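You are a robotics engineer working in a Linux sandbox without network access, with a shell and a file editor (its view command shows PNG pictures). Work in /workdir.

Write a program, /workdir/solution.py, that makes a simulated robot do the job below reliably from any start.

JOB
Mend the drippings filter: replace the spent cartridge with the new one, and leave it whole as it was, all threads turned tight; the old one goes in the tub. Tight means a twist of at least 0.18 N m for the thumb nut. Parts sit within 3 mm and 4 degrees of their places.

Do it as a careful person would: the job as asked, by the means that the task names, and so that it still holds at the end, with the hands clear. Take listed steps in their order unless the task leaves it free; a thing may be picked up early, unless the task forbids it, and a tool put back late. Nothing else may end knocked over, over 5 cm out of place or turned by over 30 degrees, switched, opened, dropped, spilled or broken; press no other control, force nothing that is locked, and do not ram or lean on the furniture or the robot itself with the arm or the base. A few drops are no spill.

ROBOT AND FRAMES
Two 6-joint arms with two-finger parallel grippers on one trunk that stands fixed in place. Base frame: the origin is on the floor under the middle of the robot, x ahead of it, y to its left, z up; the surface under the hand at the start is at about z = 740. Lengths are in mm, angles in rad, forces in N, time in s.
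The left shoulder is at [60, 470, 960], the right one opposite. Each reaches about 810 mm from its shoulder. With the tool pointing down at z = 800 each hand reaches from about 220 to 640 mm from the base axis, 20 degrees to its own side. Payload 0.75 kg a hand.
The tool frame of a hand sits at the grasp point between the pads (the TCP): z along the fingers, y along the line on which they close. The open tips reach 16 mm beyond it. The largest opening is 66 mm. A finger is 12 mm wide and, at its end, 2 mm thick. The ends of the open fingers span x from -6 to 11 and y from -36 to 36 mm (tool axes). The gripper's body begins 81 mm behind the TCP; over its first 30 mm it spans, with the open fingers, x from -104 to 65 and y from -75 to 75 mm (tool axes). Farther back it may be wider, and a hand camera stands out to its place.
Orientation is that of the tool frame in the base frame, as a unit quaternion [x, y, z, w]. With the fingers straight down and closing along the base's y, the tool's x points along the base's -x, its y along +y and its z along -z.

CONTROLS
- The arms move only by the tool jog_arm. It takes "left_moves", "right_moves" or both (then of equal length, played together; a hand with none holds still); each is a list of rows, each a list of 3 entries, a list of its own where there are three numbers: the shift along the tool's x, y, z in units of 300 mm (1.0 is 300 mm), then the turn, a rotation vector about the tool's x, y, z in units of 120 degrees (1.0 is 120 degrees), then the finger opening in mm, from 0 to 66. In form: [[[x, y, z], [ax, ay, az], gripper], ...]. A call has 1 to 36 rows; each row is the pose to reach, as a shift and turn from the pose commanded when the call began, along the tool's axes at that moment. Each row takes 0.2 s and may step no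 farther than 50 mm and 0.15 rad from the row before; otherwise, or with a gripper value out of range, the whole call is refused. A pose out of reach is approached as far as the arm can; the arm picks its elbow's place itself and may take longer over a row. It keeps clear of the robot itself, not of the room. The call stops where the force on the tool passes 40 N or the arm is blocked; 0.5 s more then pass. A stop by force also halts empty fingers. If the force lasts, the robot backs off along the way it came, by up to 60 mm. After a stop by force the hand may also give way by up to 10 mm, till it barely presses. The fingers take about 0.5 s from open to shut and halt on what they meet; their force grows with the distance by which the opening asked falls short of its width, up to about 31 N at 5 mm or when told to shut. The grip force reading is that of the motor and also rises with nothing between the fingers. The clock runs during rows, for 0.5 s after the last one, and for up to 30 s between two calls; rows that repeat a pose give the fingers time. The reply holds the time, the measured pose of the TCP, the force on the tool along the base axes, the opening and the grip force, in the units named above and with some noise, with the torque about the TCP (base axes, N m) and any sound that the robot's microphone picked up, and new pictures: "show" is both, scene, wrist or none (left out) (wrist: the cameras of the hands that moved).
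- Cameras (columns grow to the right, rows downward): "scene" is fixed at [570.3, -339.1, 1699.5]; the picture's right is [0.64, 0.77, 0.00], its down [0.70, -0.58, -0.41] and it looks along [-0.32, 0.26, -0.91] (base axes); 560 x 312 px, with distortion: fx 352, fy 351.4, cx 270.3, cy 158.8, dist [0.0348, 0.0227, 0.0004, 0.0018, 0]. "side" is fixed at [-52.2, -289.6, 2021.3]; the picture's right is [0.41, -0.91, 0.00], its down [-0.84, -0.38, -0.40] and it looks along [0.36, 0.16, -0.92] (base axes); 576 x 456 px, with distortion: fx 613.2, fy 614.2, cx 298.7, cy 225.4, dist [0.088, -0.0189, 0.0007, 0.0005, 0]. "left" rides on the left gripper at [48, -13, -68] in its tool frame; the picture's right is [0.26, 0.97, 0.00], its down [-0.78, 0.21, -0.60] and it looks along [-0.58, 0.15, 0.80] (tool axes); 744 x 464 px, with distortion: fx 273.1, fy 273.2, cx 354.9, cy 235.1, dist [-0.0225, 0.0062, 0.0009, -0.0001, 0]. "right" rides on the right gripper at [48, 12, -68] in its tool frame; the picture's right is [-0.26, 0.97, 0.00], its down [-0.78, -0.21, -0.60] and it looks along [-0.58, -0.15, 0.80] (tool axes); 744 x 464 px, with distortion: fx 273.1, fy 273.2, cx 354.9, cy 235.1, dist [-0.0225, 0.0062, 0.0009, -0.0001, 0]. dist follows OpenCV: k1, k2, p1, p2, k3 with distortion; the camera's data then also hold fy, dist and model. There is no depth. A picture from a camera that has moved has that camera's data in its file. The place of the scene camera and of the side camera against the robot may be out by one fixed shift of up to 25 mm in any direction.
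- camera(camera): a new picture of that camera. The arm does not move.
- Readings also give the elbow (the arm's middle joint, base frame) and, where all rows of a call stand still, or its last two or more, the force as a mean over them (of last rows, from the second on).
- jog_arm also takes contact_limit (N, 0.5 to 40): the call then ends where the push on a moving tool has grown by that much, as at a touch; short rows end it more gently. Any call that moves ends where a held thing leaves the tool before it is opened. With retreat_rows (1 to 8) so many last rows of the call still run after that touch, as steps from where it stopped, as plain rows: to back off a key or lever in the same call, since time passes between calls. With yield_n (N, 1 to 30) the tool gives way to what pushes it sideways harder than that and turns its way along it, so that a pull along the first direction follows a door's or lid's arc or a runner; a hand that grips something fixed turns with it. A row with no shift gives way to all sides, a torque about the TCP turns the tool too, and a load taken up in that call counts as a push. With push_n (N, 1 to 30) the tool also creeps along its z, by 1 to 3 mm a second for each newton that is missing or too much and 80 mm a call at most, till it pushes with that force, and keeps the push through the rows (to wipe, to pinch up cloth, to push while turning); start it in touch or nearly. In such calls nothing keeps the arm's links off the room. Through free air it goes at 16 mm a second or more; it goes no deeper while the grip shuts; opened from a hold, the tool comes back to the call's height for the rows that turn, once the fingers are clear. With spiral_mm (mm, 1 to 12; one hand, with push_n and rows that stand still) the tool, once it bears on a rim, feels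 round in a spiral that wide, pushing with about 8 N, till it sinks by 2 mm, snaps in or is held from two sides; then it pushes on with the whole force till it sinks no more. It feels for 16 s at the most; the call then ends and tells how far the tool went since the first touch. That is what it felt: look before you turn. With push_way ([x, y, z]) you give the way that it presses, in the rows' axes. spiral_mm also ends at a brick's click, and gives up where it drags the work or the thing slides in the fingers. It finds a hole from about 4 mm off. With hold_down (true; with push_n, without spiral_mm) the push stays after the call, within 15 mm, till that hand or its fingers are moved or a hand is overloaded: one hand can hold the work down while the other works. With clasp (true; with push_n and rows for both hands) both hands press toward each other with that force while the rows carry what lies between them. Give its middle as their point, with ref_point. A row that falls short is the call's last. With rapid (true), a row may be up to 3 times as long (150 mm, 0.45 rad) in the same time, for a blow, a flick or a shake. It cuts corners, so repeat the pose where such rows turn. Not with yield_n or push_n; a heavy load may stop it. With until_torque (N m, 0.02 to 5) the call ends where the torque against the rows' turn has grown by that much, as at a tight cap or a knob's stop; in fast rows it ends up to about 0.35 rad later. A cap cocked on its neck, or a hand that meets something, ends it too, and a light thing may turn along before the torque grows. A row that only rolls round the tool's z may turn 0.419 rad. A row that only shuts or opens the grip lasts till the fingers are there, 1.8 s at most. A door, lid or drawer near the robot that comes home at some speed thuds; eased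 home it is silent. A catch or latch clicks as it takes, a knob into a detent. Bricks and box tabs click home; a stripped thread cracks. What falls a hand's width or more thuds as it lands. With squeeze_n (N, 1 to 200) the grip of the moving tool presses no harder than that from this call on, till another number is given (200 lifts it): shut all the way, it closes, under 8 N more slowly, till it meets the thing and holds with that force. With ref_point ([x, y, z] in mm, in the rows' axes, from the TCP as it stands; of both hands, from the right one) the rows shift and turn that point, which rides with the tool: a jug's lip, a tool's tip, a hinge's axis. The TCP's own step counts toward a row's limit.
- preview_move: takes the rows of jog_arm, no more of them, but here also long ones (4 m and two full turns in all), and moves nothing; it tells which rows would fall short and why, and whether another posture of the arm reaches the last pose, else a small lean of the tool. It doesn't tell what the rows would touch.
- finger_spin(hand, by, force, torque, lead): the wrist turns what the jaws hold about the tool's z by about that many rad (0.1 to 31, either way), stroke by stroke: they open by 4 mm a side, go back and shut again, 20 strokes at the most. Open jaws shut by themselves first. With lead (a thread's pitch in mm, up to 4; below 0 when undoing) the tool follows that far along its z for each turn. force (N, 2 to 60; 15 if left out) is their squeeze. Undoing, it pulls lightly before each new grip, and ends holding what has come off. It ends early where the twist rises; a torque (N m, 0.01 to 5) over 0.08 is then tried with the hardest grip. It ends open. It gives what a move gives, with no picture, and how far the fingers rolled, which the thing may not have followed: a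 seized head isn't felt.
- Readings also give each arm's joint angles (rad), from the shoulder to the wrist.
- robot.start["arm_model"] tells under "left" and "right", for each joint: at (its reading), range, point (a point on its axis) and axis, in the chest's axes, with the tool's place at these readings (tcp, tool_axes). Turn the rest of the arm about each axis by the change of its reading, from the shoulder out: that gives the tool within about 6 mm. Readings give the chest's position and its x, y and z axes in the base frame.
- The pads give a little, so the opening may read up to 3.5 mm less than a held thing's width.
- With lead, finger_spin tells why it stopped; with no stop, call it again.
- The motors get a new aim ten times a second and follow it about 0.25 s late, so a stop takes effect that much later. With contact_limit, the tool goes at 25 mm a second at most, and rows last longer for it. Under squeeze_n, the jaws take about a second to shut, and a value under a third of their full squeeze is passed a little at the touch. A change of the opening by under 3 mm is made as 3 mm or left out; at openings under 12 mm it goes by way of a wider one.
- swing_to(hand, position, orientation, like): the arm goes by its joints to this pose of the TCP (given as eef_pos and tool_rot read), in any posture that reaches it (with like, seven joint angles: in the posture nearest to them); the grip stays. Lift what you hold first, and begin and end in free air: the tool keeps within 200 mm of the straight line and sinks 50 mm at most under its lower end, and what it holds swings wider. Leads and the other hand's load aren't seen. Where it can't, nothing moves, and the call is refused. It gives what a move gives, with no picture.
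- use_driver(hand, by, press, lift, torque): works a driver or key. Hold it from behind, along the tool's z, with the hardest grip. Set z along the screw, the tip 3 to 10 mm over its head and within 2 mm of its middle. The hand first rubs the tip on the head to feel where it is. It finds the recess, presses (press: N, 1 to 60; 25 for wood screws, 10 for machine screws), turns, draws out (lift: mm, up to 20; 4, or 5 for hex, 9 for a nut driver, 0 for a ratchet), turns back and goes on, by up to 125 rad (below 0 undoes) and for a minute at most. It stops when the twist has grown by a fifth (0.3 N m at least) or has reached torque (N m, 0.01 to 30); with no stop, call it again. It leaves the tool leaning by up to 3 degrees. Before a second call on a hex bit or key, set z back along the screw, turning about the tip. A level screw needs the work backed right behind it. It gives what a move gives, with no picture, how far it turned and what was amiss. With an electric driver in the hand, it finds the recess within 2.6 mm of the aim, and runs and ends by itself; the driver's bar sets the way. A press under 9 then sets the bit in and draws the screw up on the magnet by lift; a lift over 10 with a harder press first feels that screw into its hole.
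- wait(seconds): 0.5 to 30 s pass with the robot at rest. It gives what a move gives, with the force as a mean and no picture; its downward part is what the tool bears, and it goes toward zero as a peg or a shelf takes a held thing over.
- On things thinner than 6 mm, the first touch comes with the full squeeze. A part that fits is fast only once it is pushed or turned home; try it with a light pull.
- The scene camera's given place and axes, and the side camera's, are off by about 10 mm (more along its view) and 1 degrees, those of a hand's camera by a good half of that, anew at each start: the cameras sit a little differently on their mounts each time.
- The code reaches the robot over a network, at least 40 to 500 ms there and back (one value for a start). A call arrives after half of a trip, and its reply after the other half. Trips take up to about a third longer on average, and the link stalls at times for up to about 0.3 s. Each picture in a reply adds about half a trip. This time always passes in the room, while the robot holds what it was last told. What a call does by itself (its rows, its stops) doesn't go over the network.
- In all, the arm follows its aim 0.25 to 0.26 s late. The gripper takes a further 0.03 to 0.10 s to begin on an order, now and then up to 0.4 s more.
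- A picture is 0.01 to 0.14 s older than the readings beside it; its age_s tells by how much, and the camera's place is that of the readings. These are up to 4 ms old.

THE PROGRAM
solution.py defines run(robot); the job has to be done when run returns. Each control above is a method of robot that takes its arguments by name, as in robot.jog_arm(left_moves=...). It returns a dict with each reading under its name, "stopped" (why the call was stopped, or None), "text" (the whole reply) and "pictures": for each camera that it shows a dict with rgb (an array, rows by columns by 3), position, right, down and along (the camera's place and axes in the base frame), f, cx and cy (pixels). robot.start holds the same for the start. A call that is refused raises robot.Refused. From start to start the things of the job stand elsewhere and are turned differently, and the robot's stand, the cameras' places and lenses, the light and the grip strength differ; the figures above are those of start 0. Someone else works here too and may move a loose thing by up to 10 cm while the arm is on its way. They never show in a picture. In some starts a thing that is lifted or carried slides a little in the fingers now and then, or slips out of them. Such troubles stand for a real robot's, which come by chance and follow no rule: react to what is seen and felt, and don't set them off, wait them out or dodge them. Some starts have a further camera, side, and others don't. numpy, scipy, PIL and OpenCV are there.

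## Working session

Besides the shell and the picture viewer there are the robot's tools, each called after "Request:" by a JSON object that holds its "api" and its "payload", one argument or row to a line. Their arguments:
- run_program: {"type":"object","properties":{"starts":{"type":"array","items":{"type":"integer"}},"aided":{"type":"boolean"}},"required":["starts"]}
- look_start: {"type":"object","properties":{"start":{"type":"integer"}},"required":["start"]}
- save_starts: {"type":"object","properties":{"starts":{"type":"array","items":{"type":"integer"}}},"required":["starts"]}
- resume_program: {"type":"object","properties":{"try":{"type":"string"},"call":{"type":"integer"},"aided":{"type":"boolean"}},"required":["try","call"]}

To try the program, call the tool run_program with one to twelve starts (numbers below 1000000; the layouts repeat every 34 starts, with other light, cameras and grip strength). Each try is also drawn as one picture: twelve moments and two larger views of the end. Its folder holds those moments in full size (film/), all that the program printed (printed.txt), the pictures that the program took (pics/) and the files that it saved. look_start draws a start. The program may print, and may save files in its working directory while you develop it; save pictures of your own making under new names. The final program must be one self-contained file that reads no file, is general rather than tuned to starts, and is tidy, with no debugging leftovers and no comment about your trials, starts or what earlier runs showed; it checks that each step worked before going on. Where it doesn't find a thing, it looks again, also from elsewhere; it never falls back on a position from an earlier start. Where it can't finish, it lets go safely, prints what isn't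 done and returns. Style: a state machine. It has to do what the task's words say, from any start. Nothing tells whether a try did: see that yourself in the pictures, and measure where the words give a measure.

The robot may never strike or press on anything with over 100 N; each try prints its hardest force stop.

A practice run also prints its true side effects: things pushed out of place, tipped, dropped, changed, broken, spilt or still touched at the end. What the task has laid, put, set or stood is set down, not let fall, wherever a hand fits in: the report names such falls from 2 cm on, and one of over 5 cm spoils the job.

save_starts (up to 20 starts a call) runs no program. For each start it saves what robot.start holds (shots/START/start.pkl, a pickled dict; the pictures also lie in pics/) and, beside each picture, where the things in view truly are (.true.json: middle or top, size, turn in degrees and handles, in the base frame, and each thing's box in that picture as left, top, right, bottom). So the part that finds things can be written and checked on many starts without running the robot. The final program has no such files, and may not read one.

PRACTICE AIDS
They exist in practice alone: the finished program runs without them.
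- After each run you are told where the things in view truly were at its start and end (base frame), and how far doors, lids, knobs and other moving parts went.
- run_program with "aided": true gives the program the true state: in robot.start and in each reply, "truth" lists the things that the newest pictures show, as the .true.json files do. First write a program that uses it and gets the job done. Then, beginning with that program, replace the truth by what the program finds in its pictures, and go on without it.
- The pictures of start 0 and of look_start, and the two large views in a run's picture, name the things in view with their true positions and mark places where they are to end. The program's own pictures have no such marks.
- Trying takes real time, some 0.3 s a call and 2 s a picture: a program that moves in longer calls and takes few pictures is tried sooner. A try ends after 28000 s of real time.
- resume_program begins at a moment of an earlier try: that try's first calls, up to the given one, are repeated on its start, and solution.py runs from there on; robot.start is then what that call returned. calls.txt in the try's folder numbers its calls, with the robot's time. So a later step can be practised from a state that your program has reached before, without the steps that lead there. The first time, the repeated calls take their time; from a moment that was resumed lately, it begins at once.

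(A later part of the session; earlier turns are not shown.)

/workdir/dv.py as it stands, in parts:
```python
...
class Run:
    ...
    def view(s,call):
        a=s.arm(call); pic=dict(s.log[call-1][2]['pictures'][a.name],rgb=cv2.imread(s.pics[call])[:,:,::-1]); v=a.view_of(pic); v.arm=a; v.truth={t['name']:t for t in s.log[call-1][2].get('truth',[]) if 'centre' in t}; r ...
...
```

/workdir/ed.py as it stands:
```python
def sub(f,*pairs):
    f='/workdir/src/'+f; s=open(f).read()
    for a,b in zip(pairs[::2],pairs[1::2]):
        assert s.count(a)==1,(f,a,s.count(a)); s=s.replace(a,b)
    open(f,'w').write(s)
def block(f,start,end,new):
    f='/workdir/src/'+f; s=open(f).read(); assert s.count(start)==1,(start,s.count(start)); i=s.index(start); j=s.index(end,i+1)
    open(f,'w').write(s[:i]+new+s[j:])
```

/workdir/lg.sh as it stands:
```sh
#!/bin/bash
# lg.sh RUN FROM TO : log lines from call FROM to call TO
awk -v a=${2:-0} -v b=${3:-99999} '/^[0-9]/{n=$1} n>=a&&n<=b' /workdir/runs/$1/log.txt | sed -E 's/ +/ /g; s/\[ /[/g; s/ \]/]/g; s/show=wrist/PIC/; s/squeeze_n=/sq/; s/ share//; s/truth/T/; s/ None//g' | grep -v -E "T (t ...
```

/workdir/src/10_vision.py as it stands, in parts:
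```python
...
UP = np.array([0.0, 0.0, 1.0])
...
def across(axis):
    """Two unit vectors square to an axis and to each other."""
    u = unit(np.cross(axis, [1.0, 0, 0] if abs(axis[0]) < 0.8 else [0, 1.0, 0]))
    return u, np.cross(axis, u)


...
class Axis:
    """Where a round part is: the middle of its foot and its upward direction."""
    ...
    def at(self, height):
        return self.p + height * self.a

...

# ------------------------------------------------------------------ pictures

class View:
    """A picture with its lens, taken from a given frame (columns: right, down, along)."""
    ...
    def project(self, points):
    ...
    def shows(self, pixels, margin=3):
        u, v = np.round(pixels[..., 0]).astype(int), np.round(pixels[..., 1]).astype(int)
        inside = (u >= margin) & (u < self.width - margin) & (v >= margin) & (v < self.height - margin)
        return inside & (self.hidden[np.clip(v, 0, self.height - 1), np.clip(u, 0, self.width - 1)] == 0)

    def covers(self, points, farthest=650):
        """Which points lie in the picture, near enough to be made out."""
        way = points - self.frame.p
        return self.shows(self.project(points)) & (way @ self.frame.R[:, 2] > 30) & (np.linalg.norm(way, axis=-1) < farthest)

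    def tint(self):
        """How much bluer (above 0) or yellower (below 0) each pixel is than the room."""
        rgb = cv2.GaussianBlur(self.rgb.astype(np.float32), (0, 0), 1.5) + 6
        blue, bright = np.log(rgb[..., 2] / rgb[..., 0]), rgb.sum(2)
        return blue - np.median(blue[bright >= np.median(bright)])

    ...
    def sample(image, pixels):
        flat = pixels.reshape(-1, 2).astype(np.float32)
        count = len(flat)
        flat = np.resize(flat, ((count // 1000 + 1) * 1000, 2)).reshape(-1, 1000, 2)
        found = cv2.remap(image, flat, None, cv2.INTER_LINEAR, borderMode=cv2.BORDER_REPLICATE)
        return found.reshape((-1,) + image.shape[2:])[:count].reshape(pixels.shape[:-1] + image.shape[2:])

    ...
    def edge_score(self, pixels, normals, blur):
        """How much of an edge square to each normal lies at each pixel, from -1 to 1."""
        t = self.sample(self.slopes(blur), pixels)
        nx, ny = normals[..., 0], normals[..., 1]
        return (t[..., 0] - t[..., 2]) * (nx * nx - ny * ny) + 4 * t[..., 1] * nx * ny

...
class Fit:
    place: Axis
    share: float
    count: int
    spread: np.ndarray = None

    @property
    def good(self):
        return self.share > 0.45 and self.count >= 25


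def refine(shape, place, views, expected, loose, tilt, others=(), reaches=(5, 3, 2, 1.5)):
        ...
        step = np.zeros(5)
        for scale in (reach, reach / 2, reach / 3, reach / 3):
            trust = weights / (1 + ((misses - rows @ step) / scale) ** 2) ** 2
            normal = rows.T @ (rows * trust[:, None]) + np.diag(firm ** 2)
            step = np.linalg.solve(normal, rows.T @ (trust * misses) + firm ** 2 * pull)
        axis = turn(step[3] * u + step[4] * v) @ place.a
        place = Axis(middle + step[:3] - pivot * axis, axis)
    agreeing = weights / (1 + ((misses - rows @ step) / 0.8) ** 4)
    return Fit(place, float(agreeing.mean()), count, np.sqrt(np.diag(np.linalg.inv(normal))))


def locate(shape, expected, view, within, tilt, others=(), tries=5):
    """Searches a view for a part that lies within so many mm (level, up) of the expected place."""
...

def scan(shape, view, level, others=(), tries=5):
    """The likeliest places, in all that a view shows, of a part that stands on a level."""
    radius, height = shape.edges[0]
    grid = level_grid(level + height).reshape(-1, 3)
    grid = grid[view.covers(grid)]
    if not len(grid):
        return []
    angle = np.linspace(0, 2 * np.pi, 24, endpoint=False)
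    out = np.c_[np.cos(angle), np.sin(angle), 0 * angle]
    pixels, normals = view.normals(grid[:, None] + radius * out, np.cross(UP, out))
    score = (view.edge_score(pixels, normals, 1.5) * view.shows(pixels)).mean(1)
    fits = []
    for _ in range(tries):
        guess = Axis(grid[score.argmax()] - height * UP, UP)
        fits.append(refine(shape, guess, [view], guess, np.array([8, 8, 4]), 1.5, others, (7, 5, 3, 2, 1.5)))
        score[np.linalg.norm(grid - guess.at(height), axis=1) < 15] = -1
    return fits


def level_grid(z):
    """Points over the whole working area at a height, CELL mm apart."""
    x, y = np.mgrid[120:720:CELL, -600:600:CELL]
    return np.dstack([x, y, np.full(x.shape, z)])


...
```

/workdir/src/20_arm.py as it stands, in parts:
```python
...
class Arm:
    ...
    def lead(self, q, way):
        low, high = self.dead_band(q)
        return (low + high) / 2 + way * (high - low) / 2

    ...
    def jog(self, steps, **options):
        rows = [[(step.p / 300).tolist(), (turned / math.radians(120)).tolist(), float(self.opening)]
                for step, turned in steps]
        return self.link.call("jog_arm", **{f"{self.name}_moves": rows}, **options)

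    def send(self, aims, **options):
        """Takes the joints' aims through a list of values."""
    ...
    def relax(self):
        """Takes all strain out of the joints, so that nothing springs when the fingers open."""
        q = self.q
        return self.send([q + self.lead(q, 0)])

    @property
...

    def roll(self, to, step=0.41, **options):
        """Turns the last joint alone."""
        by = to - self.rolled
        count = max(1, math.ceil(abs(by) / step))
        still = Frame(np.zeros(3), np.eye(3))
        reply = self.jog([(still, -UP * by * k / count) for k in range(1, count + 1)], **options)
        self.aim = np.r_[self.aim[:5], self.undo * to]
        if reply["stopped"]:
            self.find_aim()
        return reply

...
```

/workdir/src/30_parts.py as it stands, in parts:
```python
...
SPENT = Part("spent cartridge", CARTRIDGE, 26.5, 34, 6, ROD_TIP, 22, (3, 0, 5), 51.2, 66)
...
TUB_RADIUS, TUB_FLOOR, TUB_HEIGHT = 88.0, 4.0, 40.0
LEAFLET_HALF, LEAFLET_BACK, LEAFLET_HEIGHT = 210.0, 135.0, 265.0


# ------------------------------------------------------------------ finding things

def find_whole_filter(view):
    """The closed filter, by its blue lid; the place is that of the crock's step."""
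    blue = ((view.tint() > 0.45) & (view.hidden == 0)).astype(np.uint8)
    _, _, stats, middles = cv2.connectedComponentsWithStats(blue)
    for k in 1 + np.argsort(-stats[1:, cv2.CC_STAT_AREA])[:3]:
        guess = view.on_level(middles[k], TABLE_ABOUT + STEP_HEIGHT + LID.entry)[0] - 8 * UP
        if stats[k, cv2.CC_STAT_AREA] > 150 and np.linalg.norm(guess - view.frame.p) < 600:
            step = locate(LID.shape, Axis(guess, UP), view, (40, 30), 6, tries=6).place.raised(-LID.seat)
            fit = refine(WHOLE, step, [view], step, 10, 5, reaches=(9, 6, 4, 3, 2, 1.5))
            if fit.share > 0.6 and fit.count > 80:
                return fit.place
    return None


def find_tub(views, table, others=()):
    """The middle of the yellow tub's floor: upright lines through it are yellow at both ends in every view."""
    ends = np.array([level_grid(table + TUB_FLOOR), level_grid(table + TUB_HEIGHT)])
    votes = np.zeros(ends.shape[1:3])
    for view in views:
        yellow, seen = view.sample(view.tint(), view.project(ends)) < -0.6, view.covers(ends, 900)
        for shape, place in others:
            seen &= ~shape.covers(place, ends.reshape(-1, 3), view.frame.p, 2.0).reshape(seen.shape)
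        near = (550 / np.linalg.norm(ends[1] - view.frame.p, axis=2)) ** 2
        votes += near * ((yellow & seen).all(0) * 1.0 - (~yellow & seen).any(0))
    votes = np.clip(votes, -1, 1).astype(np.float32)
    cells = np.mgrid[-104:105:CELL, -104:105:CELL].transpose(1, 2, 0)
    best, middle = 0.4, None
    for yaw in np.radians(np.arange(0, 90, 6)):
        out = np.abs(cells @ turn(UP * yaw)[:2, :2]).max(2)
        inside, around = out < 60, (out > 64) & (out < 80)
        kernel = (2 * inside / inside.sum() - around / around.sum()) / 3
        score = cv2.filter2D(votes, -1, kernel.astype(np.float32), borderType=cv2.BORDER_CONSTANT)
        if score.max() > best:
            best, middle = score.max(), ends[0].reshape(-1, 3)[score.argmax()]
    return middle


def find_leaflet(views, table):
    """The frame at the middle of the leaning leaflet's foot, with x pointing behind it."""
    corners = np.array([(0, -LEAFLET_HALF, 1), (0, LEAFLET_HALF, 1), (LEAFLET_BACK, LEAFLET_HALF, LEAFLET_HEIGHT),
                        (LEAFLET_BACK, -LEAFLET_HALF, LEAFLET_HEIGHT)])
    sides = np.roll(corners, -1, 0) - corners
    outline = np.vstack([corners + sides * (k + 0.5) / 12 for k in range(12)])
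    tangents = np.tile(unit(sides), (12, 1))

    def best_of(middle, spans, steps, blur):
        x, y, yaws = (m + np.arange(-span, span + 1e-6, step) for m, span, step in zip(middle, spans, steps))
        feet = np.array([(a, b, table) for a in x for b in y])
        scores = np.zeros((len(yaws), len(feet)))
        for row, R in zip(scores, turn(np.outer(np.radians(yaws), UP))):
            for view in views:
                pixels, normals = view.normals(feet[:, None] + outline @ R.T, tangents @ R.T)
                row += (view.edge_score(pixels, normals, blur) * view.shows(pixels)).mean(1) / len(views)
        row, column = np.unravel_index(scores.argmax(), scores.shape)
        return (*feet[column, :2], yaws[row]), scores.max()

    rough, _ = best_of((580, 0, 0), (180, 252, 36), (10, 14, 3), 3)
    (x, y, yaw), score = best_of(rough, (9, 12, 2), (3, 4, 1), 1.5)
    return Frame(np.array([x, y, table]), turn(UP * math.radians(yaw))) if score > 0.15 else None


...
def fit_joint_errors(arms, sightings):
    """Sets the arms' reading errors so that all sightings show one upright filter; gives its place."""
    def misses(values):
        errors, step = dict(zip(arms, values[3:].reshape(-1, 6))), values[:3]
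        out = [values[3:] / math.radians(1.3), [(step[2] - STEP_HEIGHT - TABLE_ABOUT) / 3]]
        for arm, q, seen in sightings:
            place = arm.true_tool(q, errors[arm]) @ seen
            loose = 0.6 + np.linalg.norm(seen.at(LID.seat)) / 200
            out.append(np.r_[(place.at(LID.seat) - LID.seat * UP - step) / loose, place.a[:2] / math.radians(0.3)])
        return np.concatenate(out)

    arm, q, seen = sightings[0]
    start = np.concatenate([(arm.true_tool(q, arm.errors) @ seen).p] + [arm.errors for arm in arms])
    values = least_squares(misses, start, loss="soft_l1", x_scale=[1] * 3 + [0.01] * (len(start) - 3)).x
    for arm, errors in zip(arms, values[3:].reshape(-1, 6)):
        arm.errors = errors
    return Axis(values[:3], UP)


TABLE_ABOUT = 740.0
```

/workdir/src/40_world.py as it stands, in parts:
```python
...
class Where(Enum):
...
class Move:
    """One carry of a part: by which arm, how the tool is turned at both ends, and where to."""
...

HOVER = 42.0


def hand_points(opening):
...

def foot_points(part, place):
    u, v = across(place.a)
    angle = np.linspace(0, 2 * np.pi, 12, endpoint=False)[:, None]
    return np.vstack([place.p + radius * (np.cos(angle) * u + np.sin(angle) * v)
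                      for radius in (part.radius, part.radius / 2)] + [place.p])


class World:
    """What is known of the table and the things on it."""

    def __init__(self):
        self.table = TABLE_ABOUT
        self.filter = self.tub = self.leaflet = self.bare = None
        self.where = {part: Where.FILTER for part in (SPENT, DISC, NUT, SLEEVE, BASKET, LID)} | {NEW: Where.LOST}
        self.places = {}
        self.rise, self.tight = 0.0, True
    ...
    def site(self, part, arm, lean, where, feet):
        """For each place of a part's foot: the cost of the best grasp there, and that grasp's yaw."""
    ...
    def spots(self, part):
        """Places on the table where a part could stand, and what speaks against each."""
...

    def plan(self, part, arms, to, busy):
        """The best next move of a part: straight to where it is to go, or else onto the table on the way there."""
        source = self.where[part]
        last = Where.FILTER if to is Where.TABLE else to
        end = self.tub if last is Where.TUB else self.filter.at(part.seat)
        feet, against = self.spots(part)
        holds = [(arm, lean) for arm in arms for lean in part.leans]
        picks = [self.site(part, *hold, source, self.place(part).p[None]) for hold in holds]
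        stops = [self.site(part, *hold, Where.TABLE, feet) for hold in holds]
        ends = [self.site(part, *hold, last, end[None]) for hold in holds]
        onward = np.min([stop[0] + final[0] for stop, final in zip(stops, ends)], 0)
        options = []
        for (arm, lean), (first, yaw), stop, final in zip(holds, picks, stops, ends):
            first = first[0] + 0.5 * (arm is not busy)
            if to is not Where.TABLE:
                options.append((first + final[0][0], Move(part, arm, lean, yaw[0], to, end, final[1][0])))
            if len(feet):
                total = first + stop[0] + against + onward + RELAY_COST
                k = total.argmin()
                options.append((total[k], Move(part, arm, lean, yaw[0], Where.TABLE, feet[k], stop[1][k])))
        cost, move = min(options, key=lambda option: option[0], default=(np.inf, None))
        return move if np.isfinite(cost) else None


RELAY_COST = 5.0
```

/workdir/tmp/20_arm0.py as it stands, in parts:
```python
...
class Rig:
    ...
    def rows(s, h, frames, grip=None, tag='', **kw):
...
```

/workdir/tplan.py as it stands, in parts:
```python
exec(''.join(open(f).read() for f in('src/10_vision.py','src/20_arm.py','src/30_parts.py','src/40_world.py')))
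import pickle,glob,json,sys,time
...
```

```bash
cd /workdir && ./lg.sh 024_start12 350 430 140 | cut -c1-140
```

```text
350 l 2 sq200 t 723.2 [401.8 112.4 896.3] [-0.5 -0.4] F [3 -3 2] Tz 0.01 roll -2.60 gap 38.4 
351 l 13 t 726.8 [401.7 111.4 896.7] [-0.5 -0.6] F [2 -2 -1] Tz 0.0 roll 2.59 gap 38.4 
352 l 1 t 727.9 [401.5 111.9 895.8] [-0.6 -0.5] F [-1 0 4] Tz 0.04 roll 2.59 gap 38.4 
353 l 1 t 729.2 [401. 112.3 895.4] [-0.8 -0.4] F [7 -6 1] Tz -0.03 roll 2.59 gap 38.4 
354 l 2 sq16 t 731.2 [400.7 112.4 895.5] [-0.8 -0.3] F [2 -3 1] Tz 0.03 roll 2.59 gap 27.0 
355 l 2 t 732.6 [400.9 112.5 895.1] [-0.8 -0.4] F [5 -5 16] Tz 0.02 roll 2.59 gap 27.0 
356 l 13 until_torque=0.1 t 736.1 [401.2 112.9 891.5] [-0.9 -0.3] F [0 -1 5] Tz 0.05 roll -2.58 gap 25.1 
357 l 1 PIC t 737.5 [401.2 112.7 891.4] [-0.9 -0.4] F [2 -1 7] Tz 0.05 roll -2.59 gap 25.1 
 T thumb nut [398.0, 119.0, 888.0] 31.0 0
 fit see_filter 0.62/313 [400.5 113.1 828.2] [-0.8 0.3] moved [0.2 0.1 -0.] 
 fit see 0.62/84 [401. 112.7 881.3] [-0.7 0.4] moved [1.2 -0.7 0.2] 
358 l 1 t 739.1 [401.1 112.6 891.2] [-0.9 -0.4] F [-5 5 0] Tz -0.02 roll -2.59 gap 25.1 
359 l 2 sq200 t 741.1 [401.1 112.6 891.1] [-0.9 -0.4] F [3 -3 1] Tz 0.01 roll -2.59 gap 38.0 
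360 l 13 t 744.8 [401.3 112.2 891.6] [-0.9 -0.5] F [-3 4 -4] Tz -0.01 roll 2.59 gap 38.0 
361 l 1 t 746.2 [400. 113.1 894.] [-1.1 -0.3] F [4 -4 -5] Tz 0.01 roll 2.60 gap 38.0 
362 l 1 t 747.5 [400.9 112.3 896.4] [-0.7 -0.7] F [-4 5 -2] Tz 0.02 roll 2.60 gap 38.0 
363 l 1 t 748.7 [401.2 111.8 896.3] [-0.7 -0.8] F [-2 1 2] Tz 0.03 roll 2.59 gap 38.0 
364 l 2 sq16 t 750.5 [400.8 111.9 894.7] [-0.7 -0.5] F [-7 6 2] Tz 0.01 roll 2.59 gap 27.0 
365 l 2 t 751.8 [401. 112.3 894.] [-0.7 -0.5] F [7 -7 14] Tz 0.04 roll 2.59 gap 27.0 
366 l 26 until_torque=0.1 t 759.2 [401.4 112.7 890.5] [-0.9 -0.4] F [-2 4 5] Tz 0.09 roll -2.59 gap 25.1 
367 l 1 PIC t 760.4 [401.4 112.7 890.4] [-0.9 -0.4] F [2 0 7] Tz 0.09 roll -2.59 gap 25.1 
 T thumb nut [398.0, 119.0, 888.0] 91.0 0
 fit see_filter 0.64/314 [400.3 113.2 828.3] [-0.8 0.2] moved [-0.1 0. 0.1] 
 fit see 0.60/85 [400.9 112.7 880.7] [-0.9 0.2] moved [1.3 -0.6 0.1] 
368 l 1 t 762.2 [401.2 112.5 890.3] [-0.9 -0.4] F [-6 6 -7] Tz 0.03 roll -2.59 gap 25.1 
369 l 2 sq200 t 764.7 [401.3 112.6 890.2] [-0.9 -0.4] F [4 -4 2] Tz 0.02 roll -2.59 gap 38.0 
370 l 13 t 768.2 [401.4 111.9 890.3] [-0.8 -0.5] F [4 -5 0] Tz 0.0 roll 2.59 gap 38.0 
371 l 1 t 769.4 [400.2 112.7 891.6] [-1.1 -0.3] F [0 0 -6] Tz -0.03 roll 2.60 gap 38.0 
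372 l 1 t 770.6 [401.5 112.3 895.2] [-0.6 -0.5] F [10 -10 -2] Tz 0.0 roll 2.61 gap 38.0 
373 l 2 sq16 t 772.5 [400.7 112. 895.6] [-0.7 -0.6] F [10 -11 -1] Tz 0.02 roll 2.61 gap 27.0 
374 l 2 t 773.9 [401. 112.2 895.8] [-0.6 -0.6] F [5 -3 15] Tz 0.01 roll 2.61 gap 27.0 
375 l 27 until_torque=0.1 t 778.0 [399.9 113.3 894.2] [-0.9 -0.6] F [4 -3 1] Tz -0.17 roll 0.30 gap 27.0 stopped in row 13 (left hand): the 
376 l 2 sq200 t 779.4 [399.9 113.3 894.2] [-0.9 -0.6] F [2 -4 2] Tz -0.1 roll 0.30 gap 26.6 
377 l 2 t 781.0 [400.1 113.7 894.2] [-0.7 -0.8] F [8 -6 22] Tz -0.08 roll 0.31 gap 26.6 
378 l 1 t 782.2 [400.1 113.7 894.1] [-0.7 -0.8] F [5 -4 22] Tz 0.13 roll 0.30 gap 26.6 
379 l 2 t 783.6 [400.1 113.8 894.1] [-0.7 -0.8] F [5 -5 21] Tz 0.13 roll 0.29 gap 26.6 
380 l 1 t 784.9 [400.1 113.9 894.1] [-0.8 -0.9] F [8 -8 24] Tz 0.07 roll 0.26 gap 26.6 
381 l 2 t 786.4 [400. 113.7 894.] [-0.7 -0.9] F [6 -4 22] Tz 0.11 roll 0.26 gap 26.6 
382 l 1 t 787.6 [400. 113.8 894.] [-0.7 -0.8] F [6 -5 21] Tz 0.17 roll 0.24 gap 26.6 
383 l 2 t 789.0 [400. 113.8 894.] [-0.7 -0.8] F [6 -4 20] Tz 0.14 roll 0.23 gap 26.6 
384 l 1 t 790.2 [399.9 113.9 893.9] [-0.7 -0.8] F [6 -6 21] Tz 0.15 roll 0.21 gap 26.6 
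385 l 2 t 791.6 [399.9 113.9 893.8] [-0.7 -0.8] F [6 -4 21] Tz 0.11 roll 0.21 gap 26.6 
386 l 1 t 792.9 [399.9 113.9 893.8] [-0.7 -0.8] F [0 0 19] Tz 0.14 roll 0.18 gap 26.6 
387 l 2 t 794.3 [399.9 113.9 893.8] [-0.7 -0.8] F [0 1 19] Tz 0.13 roll 0.18 gap 26.6 
388 l 1 t 795.5 [399.9 113.9 893.8] [-0.7 -0.8] F [-1 2 19] Tz 0.16 roll 0.15 gap 26.6 
389 l 2 t 796.9 [399.9 113.9 893.8] [-0.7 -0.7] F [0 0 18] Tz 0.14 roll 0.15 gap 26.6 
390 l 1 t 798.2 [399.9 113.9 893.7] [-0.8 -0.8] F [4 -3 21] Tz 0.12 roll 0.11 gap 26.6 
391 l 2 t 799.6 [399.9 113.9 893.7] [-0.8 -0.8] F [0 3 18] Tz 0.06 roll 0.11 gap 26.6 
392 l 1 t 800.8 [399.9 113.9 893.7] [-0.8 -0.8] F [-3 4 18] Tz 0.18 roll 0.09 gap 26.6 
393 l 2 t 802.3 [400. 114. 893.7] [-0.8 -0.8] F [-3 3 18] Tz 0.14 roll 0.09 gap 26.6 
394 l 1 t 803.5 [400. 114.1 893.7] [-0.8 -0.7] F [2 -1 20] Tz 0.14 roll 0.05 gap 26.6 
395 l 2 t 804.9 [399.9 114. 893.6] [-0.9 -0.8] F [3 -1 20] Tz 0.11 roll 0.05 gap 26.6 
396 l 1 t 806.0 [399.9 114. 893.6] [-0.9 -0.8] F [-2 3 16] Tz 0.21 roll 0.03 gap 26.6 
397 l 2 t 807.5 [400. 114. 893.6] [-0.8 -0.7] F [-2 3 16] Tz 0.14 roll 0.03 gap 26.6 
398 l 1 t 808.8 [400. 114. 893.6] [-0.8 -0.7] F [2 0 18] Tz 0.18 roll -0.01 gap 26.6 
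399 l 2 t 810.3 [399.9 114. 893.6] [-0.9 -0.7] F [1 0 19] Tz 0.11 roll -0.01 gap 26.6 
400 l 1 t 811.5 [399.9 114.1 893.6] [-0.9 -0.7] F [-2 2 18] Tz 0.19 roll -0.03 gap 26.6 
401 l 2 t 812.9 [400. 114.1 893.6] [-0.9 -0.7] F [-1 2 17] Tz 0.17 roll -0.03 gap 26.6 
402 l 1 t 814.0 [400. 114.1 893.5] [-0.9 -0.6] F [5 -6 21] Tz 0.17 roll -0.06 gap 26.6 
403 l 2 t 815.4 [399.9 114.1 893.5] [-1. -0.7] F [5 -4 21] Tz 0.08 roll -0.07 gap 26.6 
404 l 1 t 816.7 [399.9 114.1 893.5] [-1. -0.7] F [-2 3 15] Tz 0.28 roll -0.08 gap 26.6 
405 l 2 t 818.1 [400. 114.1 893.5] [-0.9 -0.6] F [-1 3 16] Tz 0.13 roll -0.09 gap 26.6 
406 l 1 t 819.3 [399.9 114.2 893.5] [-1. -0.7] F [2 -1 18] Tz 0.22 roll -0.12 gap 26.6 
407 l 2 t 820.9 [400. 114.2 893.4] [-1. -0.6] F [1 -1 18] Tz 0.16 roll -0.13 gap 26.6 
408 l 1 t 822.0 [400. 114.2 893.4] [-1. -0.6] F [-2 4 16] Tz 0.28 roll -0.14 gap 26.6 
409 l 2 t 823.4 [400. 114.2 893.4] [-1.1 -0.7] F [1 -1 17] Tz 0.18 roll -0.16 gap 26.6 
410 l 1 t 824.6 [400. 114.2 893.4] [-1.1 -0.7] F [-2 4 16] Tz 0.32 roll -0.18 gap 26.6 
411 l 2 t 826.0 [399.9 114.2 893.4] [-1.1 -0.6] F [-2 4 16] Tz 0.19 roll -0.18 gap 26.6 
412 l 1 t 827.1 [400.1 114.2 893.3] [-1.1 -0.7] F [3 -2 19] Tz 0.27 roll -0.21 gap 26.6 
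413 l 2 t 828.5 [400.1 114.4 893.3] [-1.2 -0.7] F [3 -2 19] Tz 0.18 roll -0.22 gap 26.6 
414 l 1 t 829.7 [400.2 114.3 893.2] [-1. -0.6] F [9 -9 24] Tz 0.26 roll -0.24 gap 26.6 
415 l 2 t 831.0 [400.2 114.3 893.] [-0.9 -0.6] F [7 -8 23] Tz 0.19 roll -0.24 gap 26.6 
416 l 1 t 832.2 [400.2 114.3 893.1] [-1.1 -0.8] F [2 -1 19] Tz 0.26 roll -0.27 gap 26.6 
417 l 2 t 833.7 [400.2 114.3 893.1] [-1.1 -0.8] F [2 -2 20] Tz 0.16 roll -0.28 gap 26.6 
418 l 1 t 834.8 [400.2 114.4 892.9] [-1. -0.7] F [9 -8 23] Tz 0.32 roll -0.30 gap 26.6 
419 l 2 t 836.2 [400.3 114.4 892.9] [-0.9 -0.7] F [7 -8 24] Tz 0.22 roll -0.31 gap 26.6 
420 l 1 t 837.5 [400.2 114.5 892.9] [-1. -0.8] F [8 -8 22] Tz 0.34 roll -0.33 gap 26.6 
421 l 2 t 838.9 [400.2 114.5 892.8] [-1. -0.8] F [7 -8 21] Tz 0.2 roll -0.34 gap 26.6 
422 l 1 t 840.0 [400.2 114.5 892.8] [-1. -0.8] F [-1 2 17] Tz 0.38 roll -0.35 gap 26.6 
423 l 2 t 841.5 [400.1 114.7 892.6] [-1.1 -0.8] F [-1 1 17] Tz 0.25 roll -0.36 gap 26.6 
424 l 1 t 842.6 [400. 114.7 892.5] [-1.2 -0.7] F [-6 5 16] Tz 0.4 roll -0.38 gap 26.6 
425 l 2 t 844.0 [400. 114.7 892.4] [-1.2 -0.5] F [-5 6 17] Tz 0.33 roll -0.39 gap 26.6 
426 l 1 PIC t 845.2 [400.1 114.6 892.4] [-1.2 -0.5] F [-5 6 16] Tz 0.23 roll -0.39 gap 26.6 
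 T drippings crock [398.0, 120.0, 816.0] -156.0 0
 T clamp disc [398.0, 120.0, 874.0] -154.0 0
 T thumb nut [398.0, 120.0, 887.0] -80.0 0
 fit see_filter 0.70/310 [400.5 114. 827.7] [0.5 -1.3] moved [0.2 0.9 -0.6] 
 fit see 0.61/88 [400.5 113.8 879.8] [0.3 -0.7] moved [-0.5 0.9 0.1] 
427 l 1 t 847.1 [399.8 114.4 892.3] [-1.3 -0.4] F [-9 9 0] Tz -0.22 roll -0.39 gap 26.6 
428 l 2 sq200 t 849.2 [399.7 114.4 892.3] [-1.3 -0.4] F [3 -4 1] Tz -0.04 roll -0.39 gap 41.4 
429 l 1 t 850.3 [399.8 114.6 892.2] [-1.2 -0.3] F [5 -5 2] Tz 0.0 roll 0.01 gap 41.4 
430 l 3 t 852.0 [399.5 113.9 930.7] [-1.6 -0.1] F [0 0 -7] Tz 0.01 roll 0.02 gap 41.4 
== CHOOSE rise 0.0
== APPROACH hopper sleeve left 0 yaw -9 -16 FILTER [400. 114. 820.] rise 0.0
```

```bash
cd /workdir && cp -r src tmp/src_ctx4 && cat > tmp/e1.py <<'EOF'
import sys; sys.path.insert(0,'/workdir')
from ed import *
sub('10_vision.py',
'''        return self.share > 0.45 and self.count >= 25
''','''        """Enough for a thing that is expected there."""
        return self.share > 0.33 and self.count >= 25

    @property
    def sure(self):
        """Enough for a thing that might be anywhere."""
        return self.share > 0.45 and self.count >= 25
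''',
'''    count: int
    spread: np.ndarray = None
''','''    count: int
''',
'''count, np.sqrt(np.diag(np.linalg.inv(normal))))''','''count)''')
block('10_vision.py','def scan(','def level_grid','''def scan(shape, view, level, others=(), tries=5):
    """The likeliest places, in all that a view shows, of a part that stands on a level."""
    widest = max(shape.edges)[0]
    radius, height = max((edge for edge in shape.edges if edge[0] > 0.85 * widest), key=lambda edge: edge[1])
    grid = level_grid(level + height).reshape(-1, 3)
    grid = grid[View.faces(view, grid)]
    if not len(grid):
        return []
    angle = np.linspace(0, 2 * np.pi, 24, endpoint=False)
    out = np.c_[np.cos(angle), np.sin(angle), 0 * angle]
    pixels, normals = view.normals(grid[:, None] + radius * out, np.cross(UP, out))
    blur = round(max(1.5, 1.8 * view.focal[0] / (view.frame.p[2] - level - height + 60)), 1)
    score = (view.edge_score(pixels, normals, blur) * view.shows(pixels)).mean(1)
    fits = []
    for _ in range(tries):
        guess = Axis(grid[score.argmax()] - height * UP, UP)
        fits.append(locate(shape, guess, view, (7, 4), 1.5, others, tries=2))
        score[np.linalg.norm(grid - guess.at(height), axis=1) < 15] = -1
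    return fits


''')
sub('10_vision.py','View.faces(view, grid)','view.faces(grid)',
'''    def covers(self, points, farthest=650):
        """Which points lie in the picture, near enough to be made out."""
        way = points - self.frame.p
        return self.shows(self.project(points)) & (way @ self.frame.R[:, 2] > 30) & (np.linalg.norm(way, axis=-1) < farthest)
''','''    def faces(self, points, farthest=650):
        """Which points lie before the camera, near enough to be made out."""
        way = points - self.frame.p
        distance = np.linalg.norm(way, axis=-1)
        return (way @ self.frame.R[:, 2] > 0.5 * distance) & (distance < farthest)

    def covers(self, points, farthest=650, others=()):
        """Which points the picture shows; others are shapes and places of what may hide them."""
        seen = self.faces(points, farthest) & self.shows(self.project(points))
        for shape, place in others:
            seen &= ~shape.covers(place, points.reshape(-1, 3), self.frame.p, 2.0).reshape(seen.shape)
        return seen
''')
sub('30_parts.py',
'''        yellow, seen = view.sample(view.tint(), view.project(ends)) < -0.6, view.covers(ends, 900)
        for shape, place in others:
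            seen &= ~shape.covers(place, ends.reshape(-1, 3), view.frame.p, 2.0).reshape(seen.shape)
''','''        yellow, seen = view.sample(view.tint(), view.project(ends)) < YELLOW, view.covers(ends, 900, others)
''',
'''def find_leaflet(''','''def shows_tub(view, middle, others):
    """Whether what a view shows of the floor round a point is the tub's."""
    floor = ring(Axis(middle, UP), 42, 36)
    seen = view.covers(floor, others=others)
    return seen.sum() > 3 and np.mean(view.sample(view.tint(), view.project(floor))[seen] < YELLOW) > 0.8


def find_leaflet(''',
'''LEAFLET_HALF, LEAFLET_BACK, LEAFLET_HEIGHT = 210.0, 135.0, 265.0
''','''LEAFLET_HALF, LEAFLET_BACK, LEAFLET_HEIGHT = 210.0, 135.0, 265.0
TABLE_ABOUT = 740.0
BLUE, YELLOW = 0.45, -0.6
''','view.tint() > 0.45','view.tint() > BLUE',
'''    return Axis(values[:3], UP)


TABLE_ABOUT = 740.0
''','''    return Axis(values[:3], UP)
''')
sub('10_vision.py','''# ------------------------------------------------------------------ pictures
''','''def ring(place, radius, count):
    u, v = across(place.a)
    angle = np.linspace(0, 2 * np.pi, count, endpoint=False)[:, None]
    return place.p + radius * (np.cos(angle) * u + np.sin(angle) * v)


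# ------------------------------------------------------------------ pictures
''')
sub('20_arm.py',
'''        """Takes all strain out of the joints, so that nothing springs when the fingers open."""
        q = self.q
        return self.send([q + self.lead(q, 0)])
''','''        """Takes the strain out of the arm, so that nothing springs when the fingers open."""
        q = self.q
        return self.send([np.r_[(q + self.lead(q, 0))[:5], self.aim[5]]])
''',
'''    def roll(self, to, step=0.41, **options):
        """Turns the last joint alone."""''','''    def roll(self, to, step=0.41, pause=0, **options):
        """Turns the last joint alone, and then stands still for so many rows."""''',
'''        reply = self.jog([(still, -UP * by * k / count) for k in range(1, count + 1)], **options)''',
'''        reply = self.jog([(still, -UP * by * min(1, k / count)) for k in range(1, count + pause + 1)], **options)''')
block('40_world.py','def foot_points','class World','''def foot_points(part, place):
    return np.vstack([ring(place, part.radius, 12), ring(place, part.radius / 2, 12), place.p])


''')
block('40_world.py','    def plan(','RELAY_COST = ','''    def plan(self, part, to, arms, last_move):
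        """The best next move of a part: straight to where it is to go, or else onto the table on the way there."""
        source = self.where[part]
        home = Where.TUB if part is SPENT else Where.FILTER
        end = self.tub if home is Where.TUB else self.filter.at(part.seat)
        feet, against = self.spots(part)
        holds = [(arm, lean) for arm in arms for lean in part.leans]
        stops = [self.site(part, *hold, Where.TABLE, feet) for hold in holds]
        ends = [self.site(part, *hold, home, end[None]) for hold in holds]
        onward = np.min([stop[0] + final[0] for stop, final in zip(stops, ends)], 0)
        options = []
        for (arm, lean), stop, final in zip(holds, stops, ends):
            if source is not Where.HAND:
                (first,), (yaw,) = self.site(part, arm, lean, source, self.place(part).p[None])
                first += 0.5 * (last_move is None or arm is not last_move.arm)
            else:
                first, yaw = 0 if (arm, lean) == (last_move.arm, last_move.lean) else np.inf, last_move.pick_yaw
            if to is not Where.TABLE:
                options.append((first + final[0][0], Move(part, arm, lean, yaw, to, end, final[1][0])))
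            if len(feet):
                total = first + stop[0] + against + onward + RELAY_COST
                k = total.argmin()
                options.append((total[k], Move(part, arm, lean, yaw, Where.TABLE, feet[k], stop[1][k])))
        cost, move = min(options, key=lambda option: option[0], default=(np.inf, None))
        return move if np.isfinite(cost) else None


''')
sub('40_world.py','''        return move if np.isfinite(cost) else None


RELAY_COST = 5.0
''','''        return move if np.isfinite(cost) else None
''','HOVER = 42.0\n','HOVER = 42.0\nRELAY_COST = 5.0\n')
EOF
python3 tmp/e1.py && cat tplan.py | head -40; ./lg.sh 024_start12 104 135 150
```

```text
exec(''.join(open(f).read() for f in('src/10_vision.py','src/20_arm.py','src/30_parts.py','src/40_world.py')))
import pickle,glob,json,sys,time
np.set_printoptions(suppress=True,precision=0)
def truth(s):
    T={}
    for f in glob.glob(f'shots/{s%34}/pics/*.true.json'):
        for t in json.load(open(f))['things']:
            if 'centre' in t: T[t['name']]=t
    return T
LEAF={0:(560,0,14),2:(503,-70,3),4:(620,50,10),6:(607,140,-19),10:(654,-114,15),14:(500,95,-18),17:(573,-62,-5),22:(673,148,4),26:(584,-14,1),29:(596,92,18),30:(683,144,-4),32:(627,-38,21),18:(550,51,-8),25:(555,-41,-9),27:(566,-83,0)}
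TUB={1:(467,-313),6:(525,-317),21:(480,-280)}
STEPS=[(p,Where.TABLE) for p in(LID,BASKET,SLEEVE,NUT,DISC)]+[(SPENT,Where.TUB)]+[(p,Where.FILTER) for p in(NEW,DISC,NUT,SLEEVE,BASKET,LID)]
class FA(Arm):
    tool=None; gap=50
for s in map(int,sys.argv[1:]) if len(sys.argv)>1 else range(34):
    T=truth(s); st=pickle.load(open(f'shots/{s}/start.pkl','rb')); l=type('L',(),{})(); l.state=st; arms=[FA(l,h) for h in('left','right')]
    w=World(); f=np.array(T['filter lid']['centre'][:2]); w.filter=Axis(np.r_[f,828.],UP); c=np.array(T['new cartridge']['centre'][:2]); w.places[NEW]=Axis(np.r_[c,740.],UP); w.where[NEW]=Where.TABLE
    w.tub=np.r_[T['tub']['centre'][:2] if 'tub' in T else TUB[s],744.]; x,y,yaw=LEAF.get(s,(max(f[0]+130,c[0]+75,520),0,0)); w.leaflet=Frame(np.array([x,y,740.]),turn(UP*math.radians(yaw)))
    g=level_grid(740); w.bare=((g[...,0]>235)&(g[...,1]<520)).astype(np.uint8); busy=None; out=[]; t=time.time(); worst=[999,0,9,0]
    for a in arms: a.tool=a.rest
    def trav(a,goal,load,tag):
        path=w.route(a,goal,load); fr=[]
        for p in path: fr+=between(fr[-1] if fr else a.tool,p,10,3)
        hull=np.vstack([hand_points(a.gap),load]); q=a.joints_for(a.tool,a.q)
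        for p in fr:
            q=a.joints_for(p,q); r=w.room(p.p+hull@p.R.T).min()
            if r<worst[0]: worst[0]=r; worst[3]=tag
            worst[1]=max(worst[1],a.chain.stretch(p)); worst[2]=min(worst[2],q[4])
        a.tool=goal
    for part,to in STEPS:
        for k in range(3):
            m=w.plan(part,arms,to,busy)
            if not m: out.append(part.name+' FAIL'); break
            a=m.arm
            if busy and busy is not a: trav(busy,busy.rest,np.zeros((0,3)),'rest')
            busy=a; src=w.where[part]; G=part.grasp(w.place(part).p,pointing(m.pick_yaw,m.lean),a.side); a.gap=part.opening; trav(a,a.eased(G.shifted(HOVER*UP)),np.zeros((0,3)),'to '+part.name)
            held=G.inverse()@w.place(part); lift=w.top(part)-part.seat+10 if src is Where.FILTER else 30; w.where[part]=Where.HAND; a.tool=a.eased(G.shifted(lift*UP)); a.gap=part.width
            P=part.grasp(m.foot,pointing(m.put_yaw,m.lean),a.side); up=w.top()-part.seat+15 if m.to is Where.FILTER else 55 if m.to is Where.TUB else 25
            trav(a,a.eased(P.shifted(up*UP)),foot_points(part,held),'with '+part.name); w.where[part]=m.to; w.places[part]=Axis(m.foot,UP); a.tool=a.eased(P.shifted(HOVER*UP))
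            out.append('%s:%s%d%s'%(part.name.split()[0][:3] if part in(NEW,SPENT) else part.name.split()[1][:3],a.name[0].upper(),m.lean,'(%d,%d)'%tuple(m.foot[:2]) if m.to is Where.TABLE else ''))
104 l 1 t 221.4 [400.1 112.7 894.3] [-0.1 -0.1] F [0 0 -1] Tz -0.03 roll -2.59 gap 37.6 
105 l 2 sq200 t 223.0 [400.5 112.7 894.4] [-0. -0.2] F [5 -4 1] Tz -0.05 roll -2.59 gap 26.6 
106 l 2 t 224.4 [400.8 112.8 894.5] [0. -0.2] F [5 -6 14] Tz 0.04 roll -2.59 gap 26.6 
107 l 13 t 228.0 [400.3 112.9 894.8] [0.2 -0.2] F [7 -8 14] Tz -0.01 roll 2.58 gap 26.6 
108 l 1 PIC t 229.2 [400.4 112.8 894.8] [0.2 -0.3] F [6 -6 14] Tz -0.07 roll 2.59 gap 26.6 
 T thumb nut [398.0, 119.0, 889.0] 83.0 0
 fit see_filter 0.73/306 [400.1 113. 827.5] [-0.2 0.4] moved [-0. 0. -0.2] 
 fit see 0.54/91 [400.3 112.7 881.6] [-0.4 0.2] moved [0.4 -0.8 -0.] 
109 l 1 t 230.9 [400.2 112.3 894.6] [0.1 -0.5] F [-2 1 -5] Tz 0.0 roll 2.59 gap 26.6 
110 l 2 sq200 t 232.9 [400.2 112.4 894.5] [0. -0.4] F [3 -4 2] Tz 0.05 roll 2.58 gap 37.6 
111 l 13 t 236.5 [400.6 112.8 894.7] [0.2 -0.3] F [-1 2 -3] Tz 0.0 roll -2.58 gap 37.6 
112 l 2 sq200 t 238.3 [400.9 112.6 895.1] [0.3 -0.5] F [6 -5 0] Tz -0.01 roll -2.60 gap 26.6 
113 l 2 t 239.8 [401.1 112.7 895.1] [0.3 -0.5] F [9 -10 16] Tz 0.03 roll -2.60 gap 26.6 
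114 l 13 t 243.5 [400.2 112.4 894.9] [0.3 -0.6] F [2 -2 8] Tz 0.0 roll 2.59 gap 26.6 
115 l 1 PIC t 244.6 [400.2 112.4 894.9] [0.3 -0.7] F [3 -4 11] Tz -0.04 roll 2.59 gap 26.6 
 T thumb nut [398.0, 119.0, 890.0] 22.0 0
 fit see_filter 0.76/306 [399.8 113.2 827.3] [-0.4 0.4] moved [-0.3 0.2 -0.2] 
 fit see 0.57/89 [400.2 112.8 882.3] [-0.4 -0.] moved [0.7 -0.8 0.1] 
116 l 1 t 246.3 [400.1 112.1 894.7] [0.3 -0.7] F [1 -2 0] Tz -0.03 roll 2.59 gap 26.6 
117 l 2 sq200 t 247.7 [399.8 112.4 895.] [0.2 -0.6] F [-3 5 -2] Tz -0.02 roll 2.59 gap 37.6 
118 l 13 t 251.3 [400.2 112.1 895.8] [0.3 -0.7] F [1 -2 -1] Tz 0.0 roll -2.58 gap 37.6 
119 l 2 sq200 t 252.9 [400.5 112.6 895.9] [0.3 -0.6] F [-2 3 -1] Tz 0.07 roll -2.59 gap 27.0 
120 l 2 t 254.3 [400.8 112.8 895.9] [0.4 -0.6] F [8 -8 15] Tz 0.06 roll -2.60 gap 27.0 
121 l 13 t 258.1 [400.2 112.4 895.9] [0.5 -0.8] F [-1 1 9] Tz -0.01 roll 2.59 gap 26.6 
122 l 1 PIC t 259.3 [400.2 112.4 895.9] [0.5 -0.8] F [-1 2 10] Tz 0.0 roll 2.60 gap 26.6 
 T thumb nut [398.0, 119.0, 891.0] -39.0 0
 fit see_filter 0.75/304 [400. 112.8 827.6] [-0.3 0.3] moved [0.2 -0.4 0.3] 
 fit see 0.55/89 [400.3 112.4 883.4] [-0.4 0.2] moved [0.5 -0.6 -0.] 
123 l 1 t 260.9 [400.1 112.1 895.7] [0.4 -0.9] F [-4 4 -1] Tz -0.03 roll 2.59 gap 27.0 
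124 l 2 sq200 t 263.0 [400.1 112.2 895.7] [0.4 -0.9] F [3 -4 2] Tz 0.02 roll 2.59 gap 37.6 
125 l 13 t 266.6 [400.3 112.1 896.1] [0.4 -0.9] F [1 -2 -2] Tz 0.01 roll -2.59 gap 37.6 
126 l 2 sq200 t 268.2 [400.6 112.5 896.3] [0.5 -0.9] F [-4 4 0] Tz -0.03 roll -2.60 gap 27.0 
127 l 2 t 269.5 [400.9 112.9 896.3] [0.6 -1.] F [10 -8 16] Tz 0.02 roll -2.60 gap 27.0 
128 l 13 t 273.1 [400.2 112.3 895.6] [0.6 -1.] F [5 -6 10] Tz 0.03 roll 2.59 gap 25.5 
129 l 1 PIC t 274.3 [400.2 112.3 895.6] [0.6 -1.] F [5 -6 11] Tz -0.02 roll 2.60 gap 25.5 
 T clamp disc [398.0, 120.0, 874.0] -155.0 0
 T thumb nut [398.0, 119.0, 891.0] -98.0 0
 fit see_filter 0.76/305 [399.7 113.1 827.5] [-0.5 0.5] moved [-0.2 0.2 -0.1] 
 fit see 0.52/85 [400.3 112.2 884.6] [-0.6 0.6] moved [1.1 -1.3 0.4] 
130 l 1 t 276.1 [400. 112.2 895.5] [0.6 -1.] F [-5 4 -2] Tz -0.03 roll 2.60 gap 25.5 
131 l 2 sq200 t 277.8 [399.8 112.2 895.5] [0.5 -1.1] F [-2 1 -4] Tz -0.02 roll 2.59 gap 37.6 
132 l 13 t 281.5 [400.6 111.8 895.8] [0.7 -1.2] F [2 -2 -1] Tz -0.05 roll -2.59 gap 37.6 
133 l 1 t 282.6 [399.8 112.3 898.9] [-0.1 -0.1] F [-9 11 -1] Tz 0.0 roll -2.59 gap 37.6 
134 l 2 sq200 t 284.3 [400.5 112.8 899.2] [-0.2 0.3] F [-11 12 0] Tz -0.03 roll -2.58 gap 27.0 
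135 l 2 t 285.7 [400.6 113. 899.2] [-0.1 0.2] F [8 -9 17] Tz -0.06 roll -2.58 gap 27.0 
```

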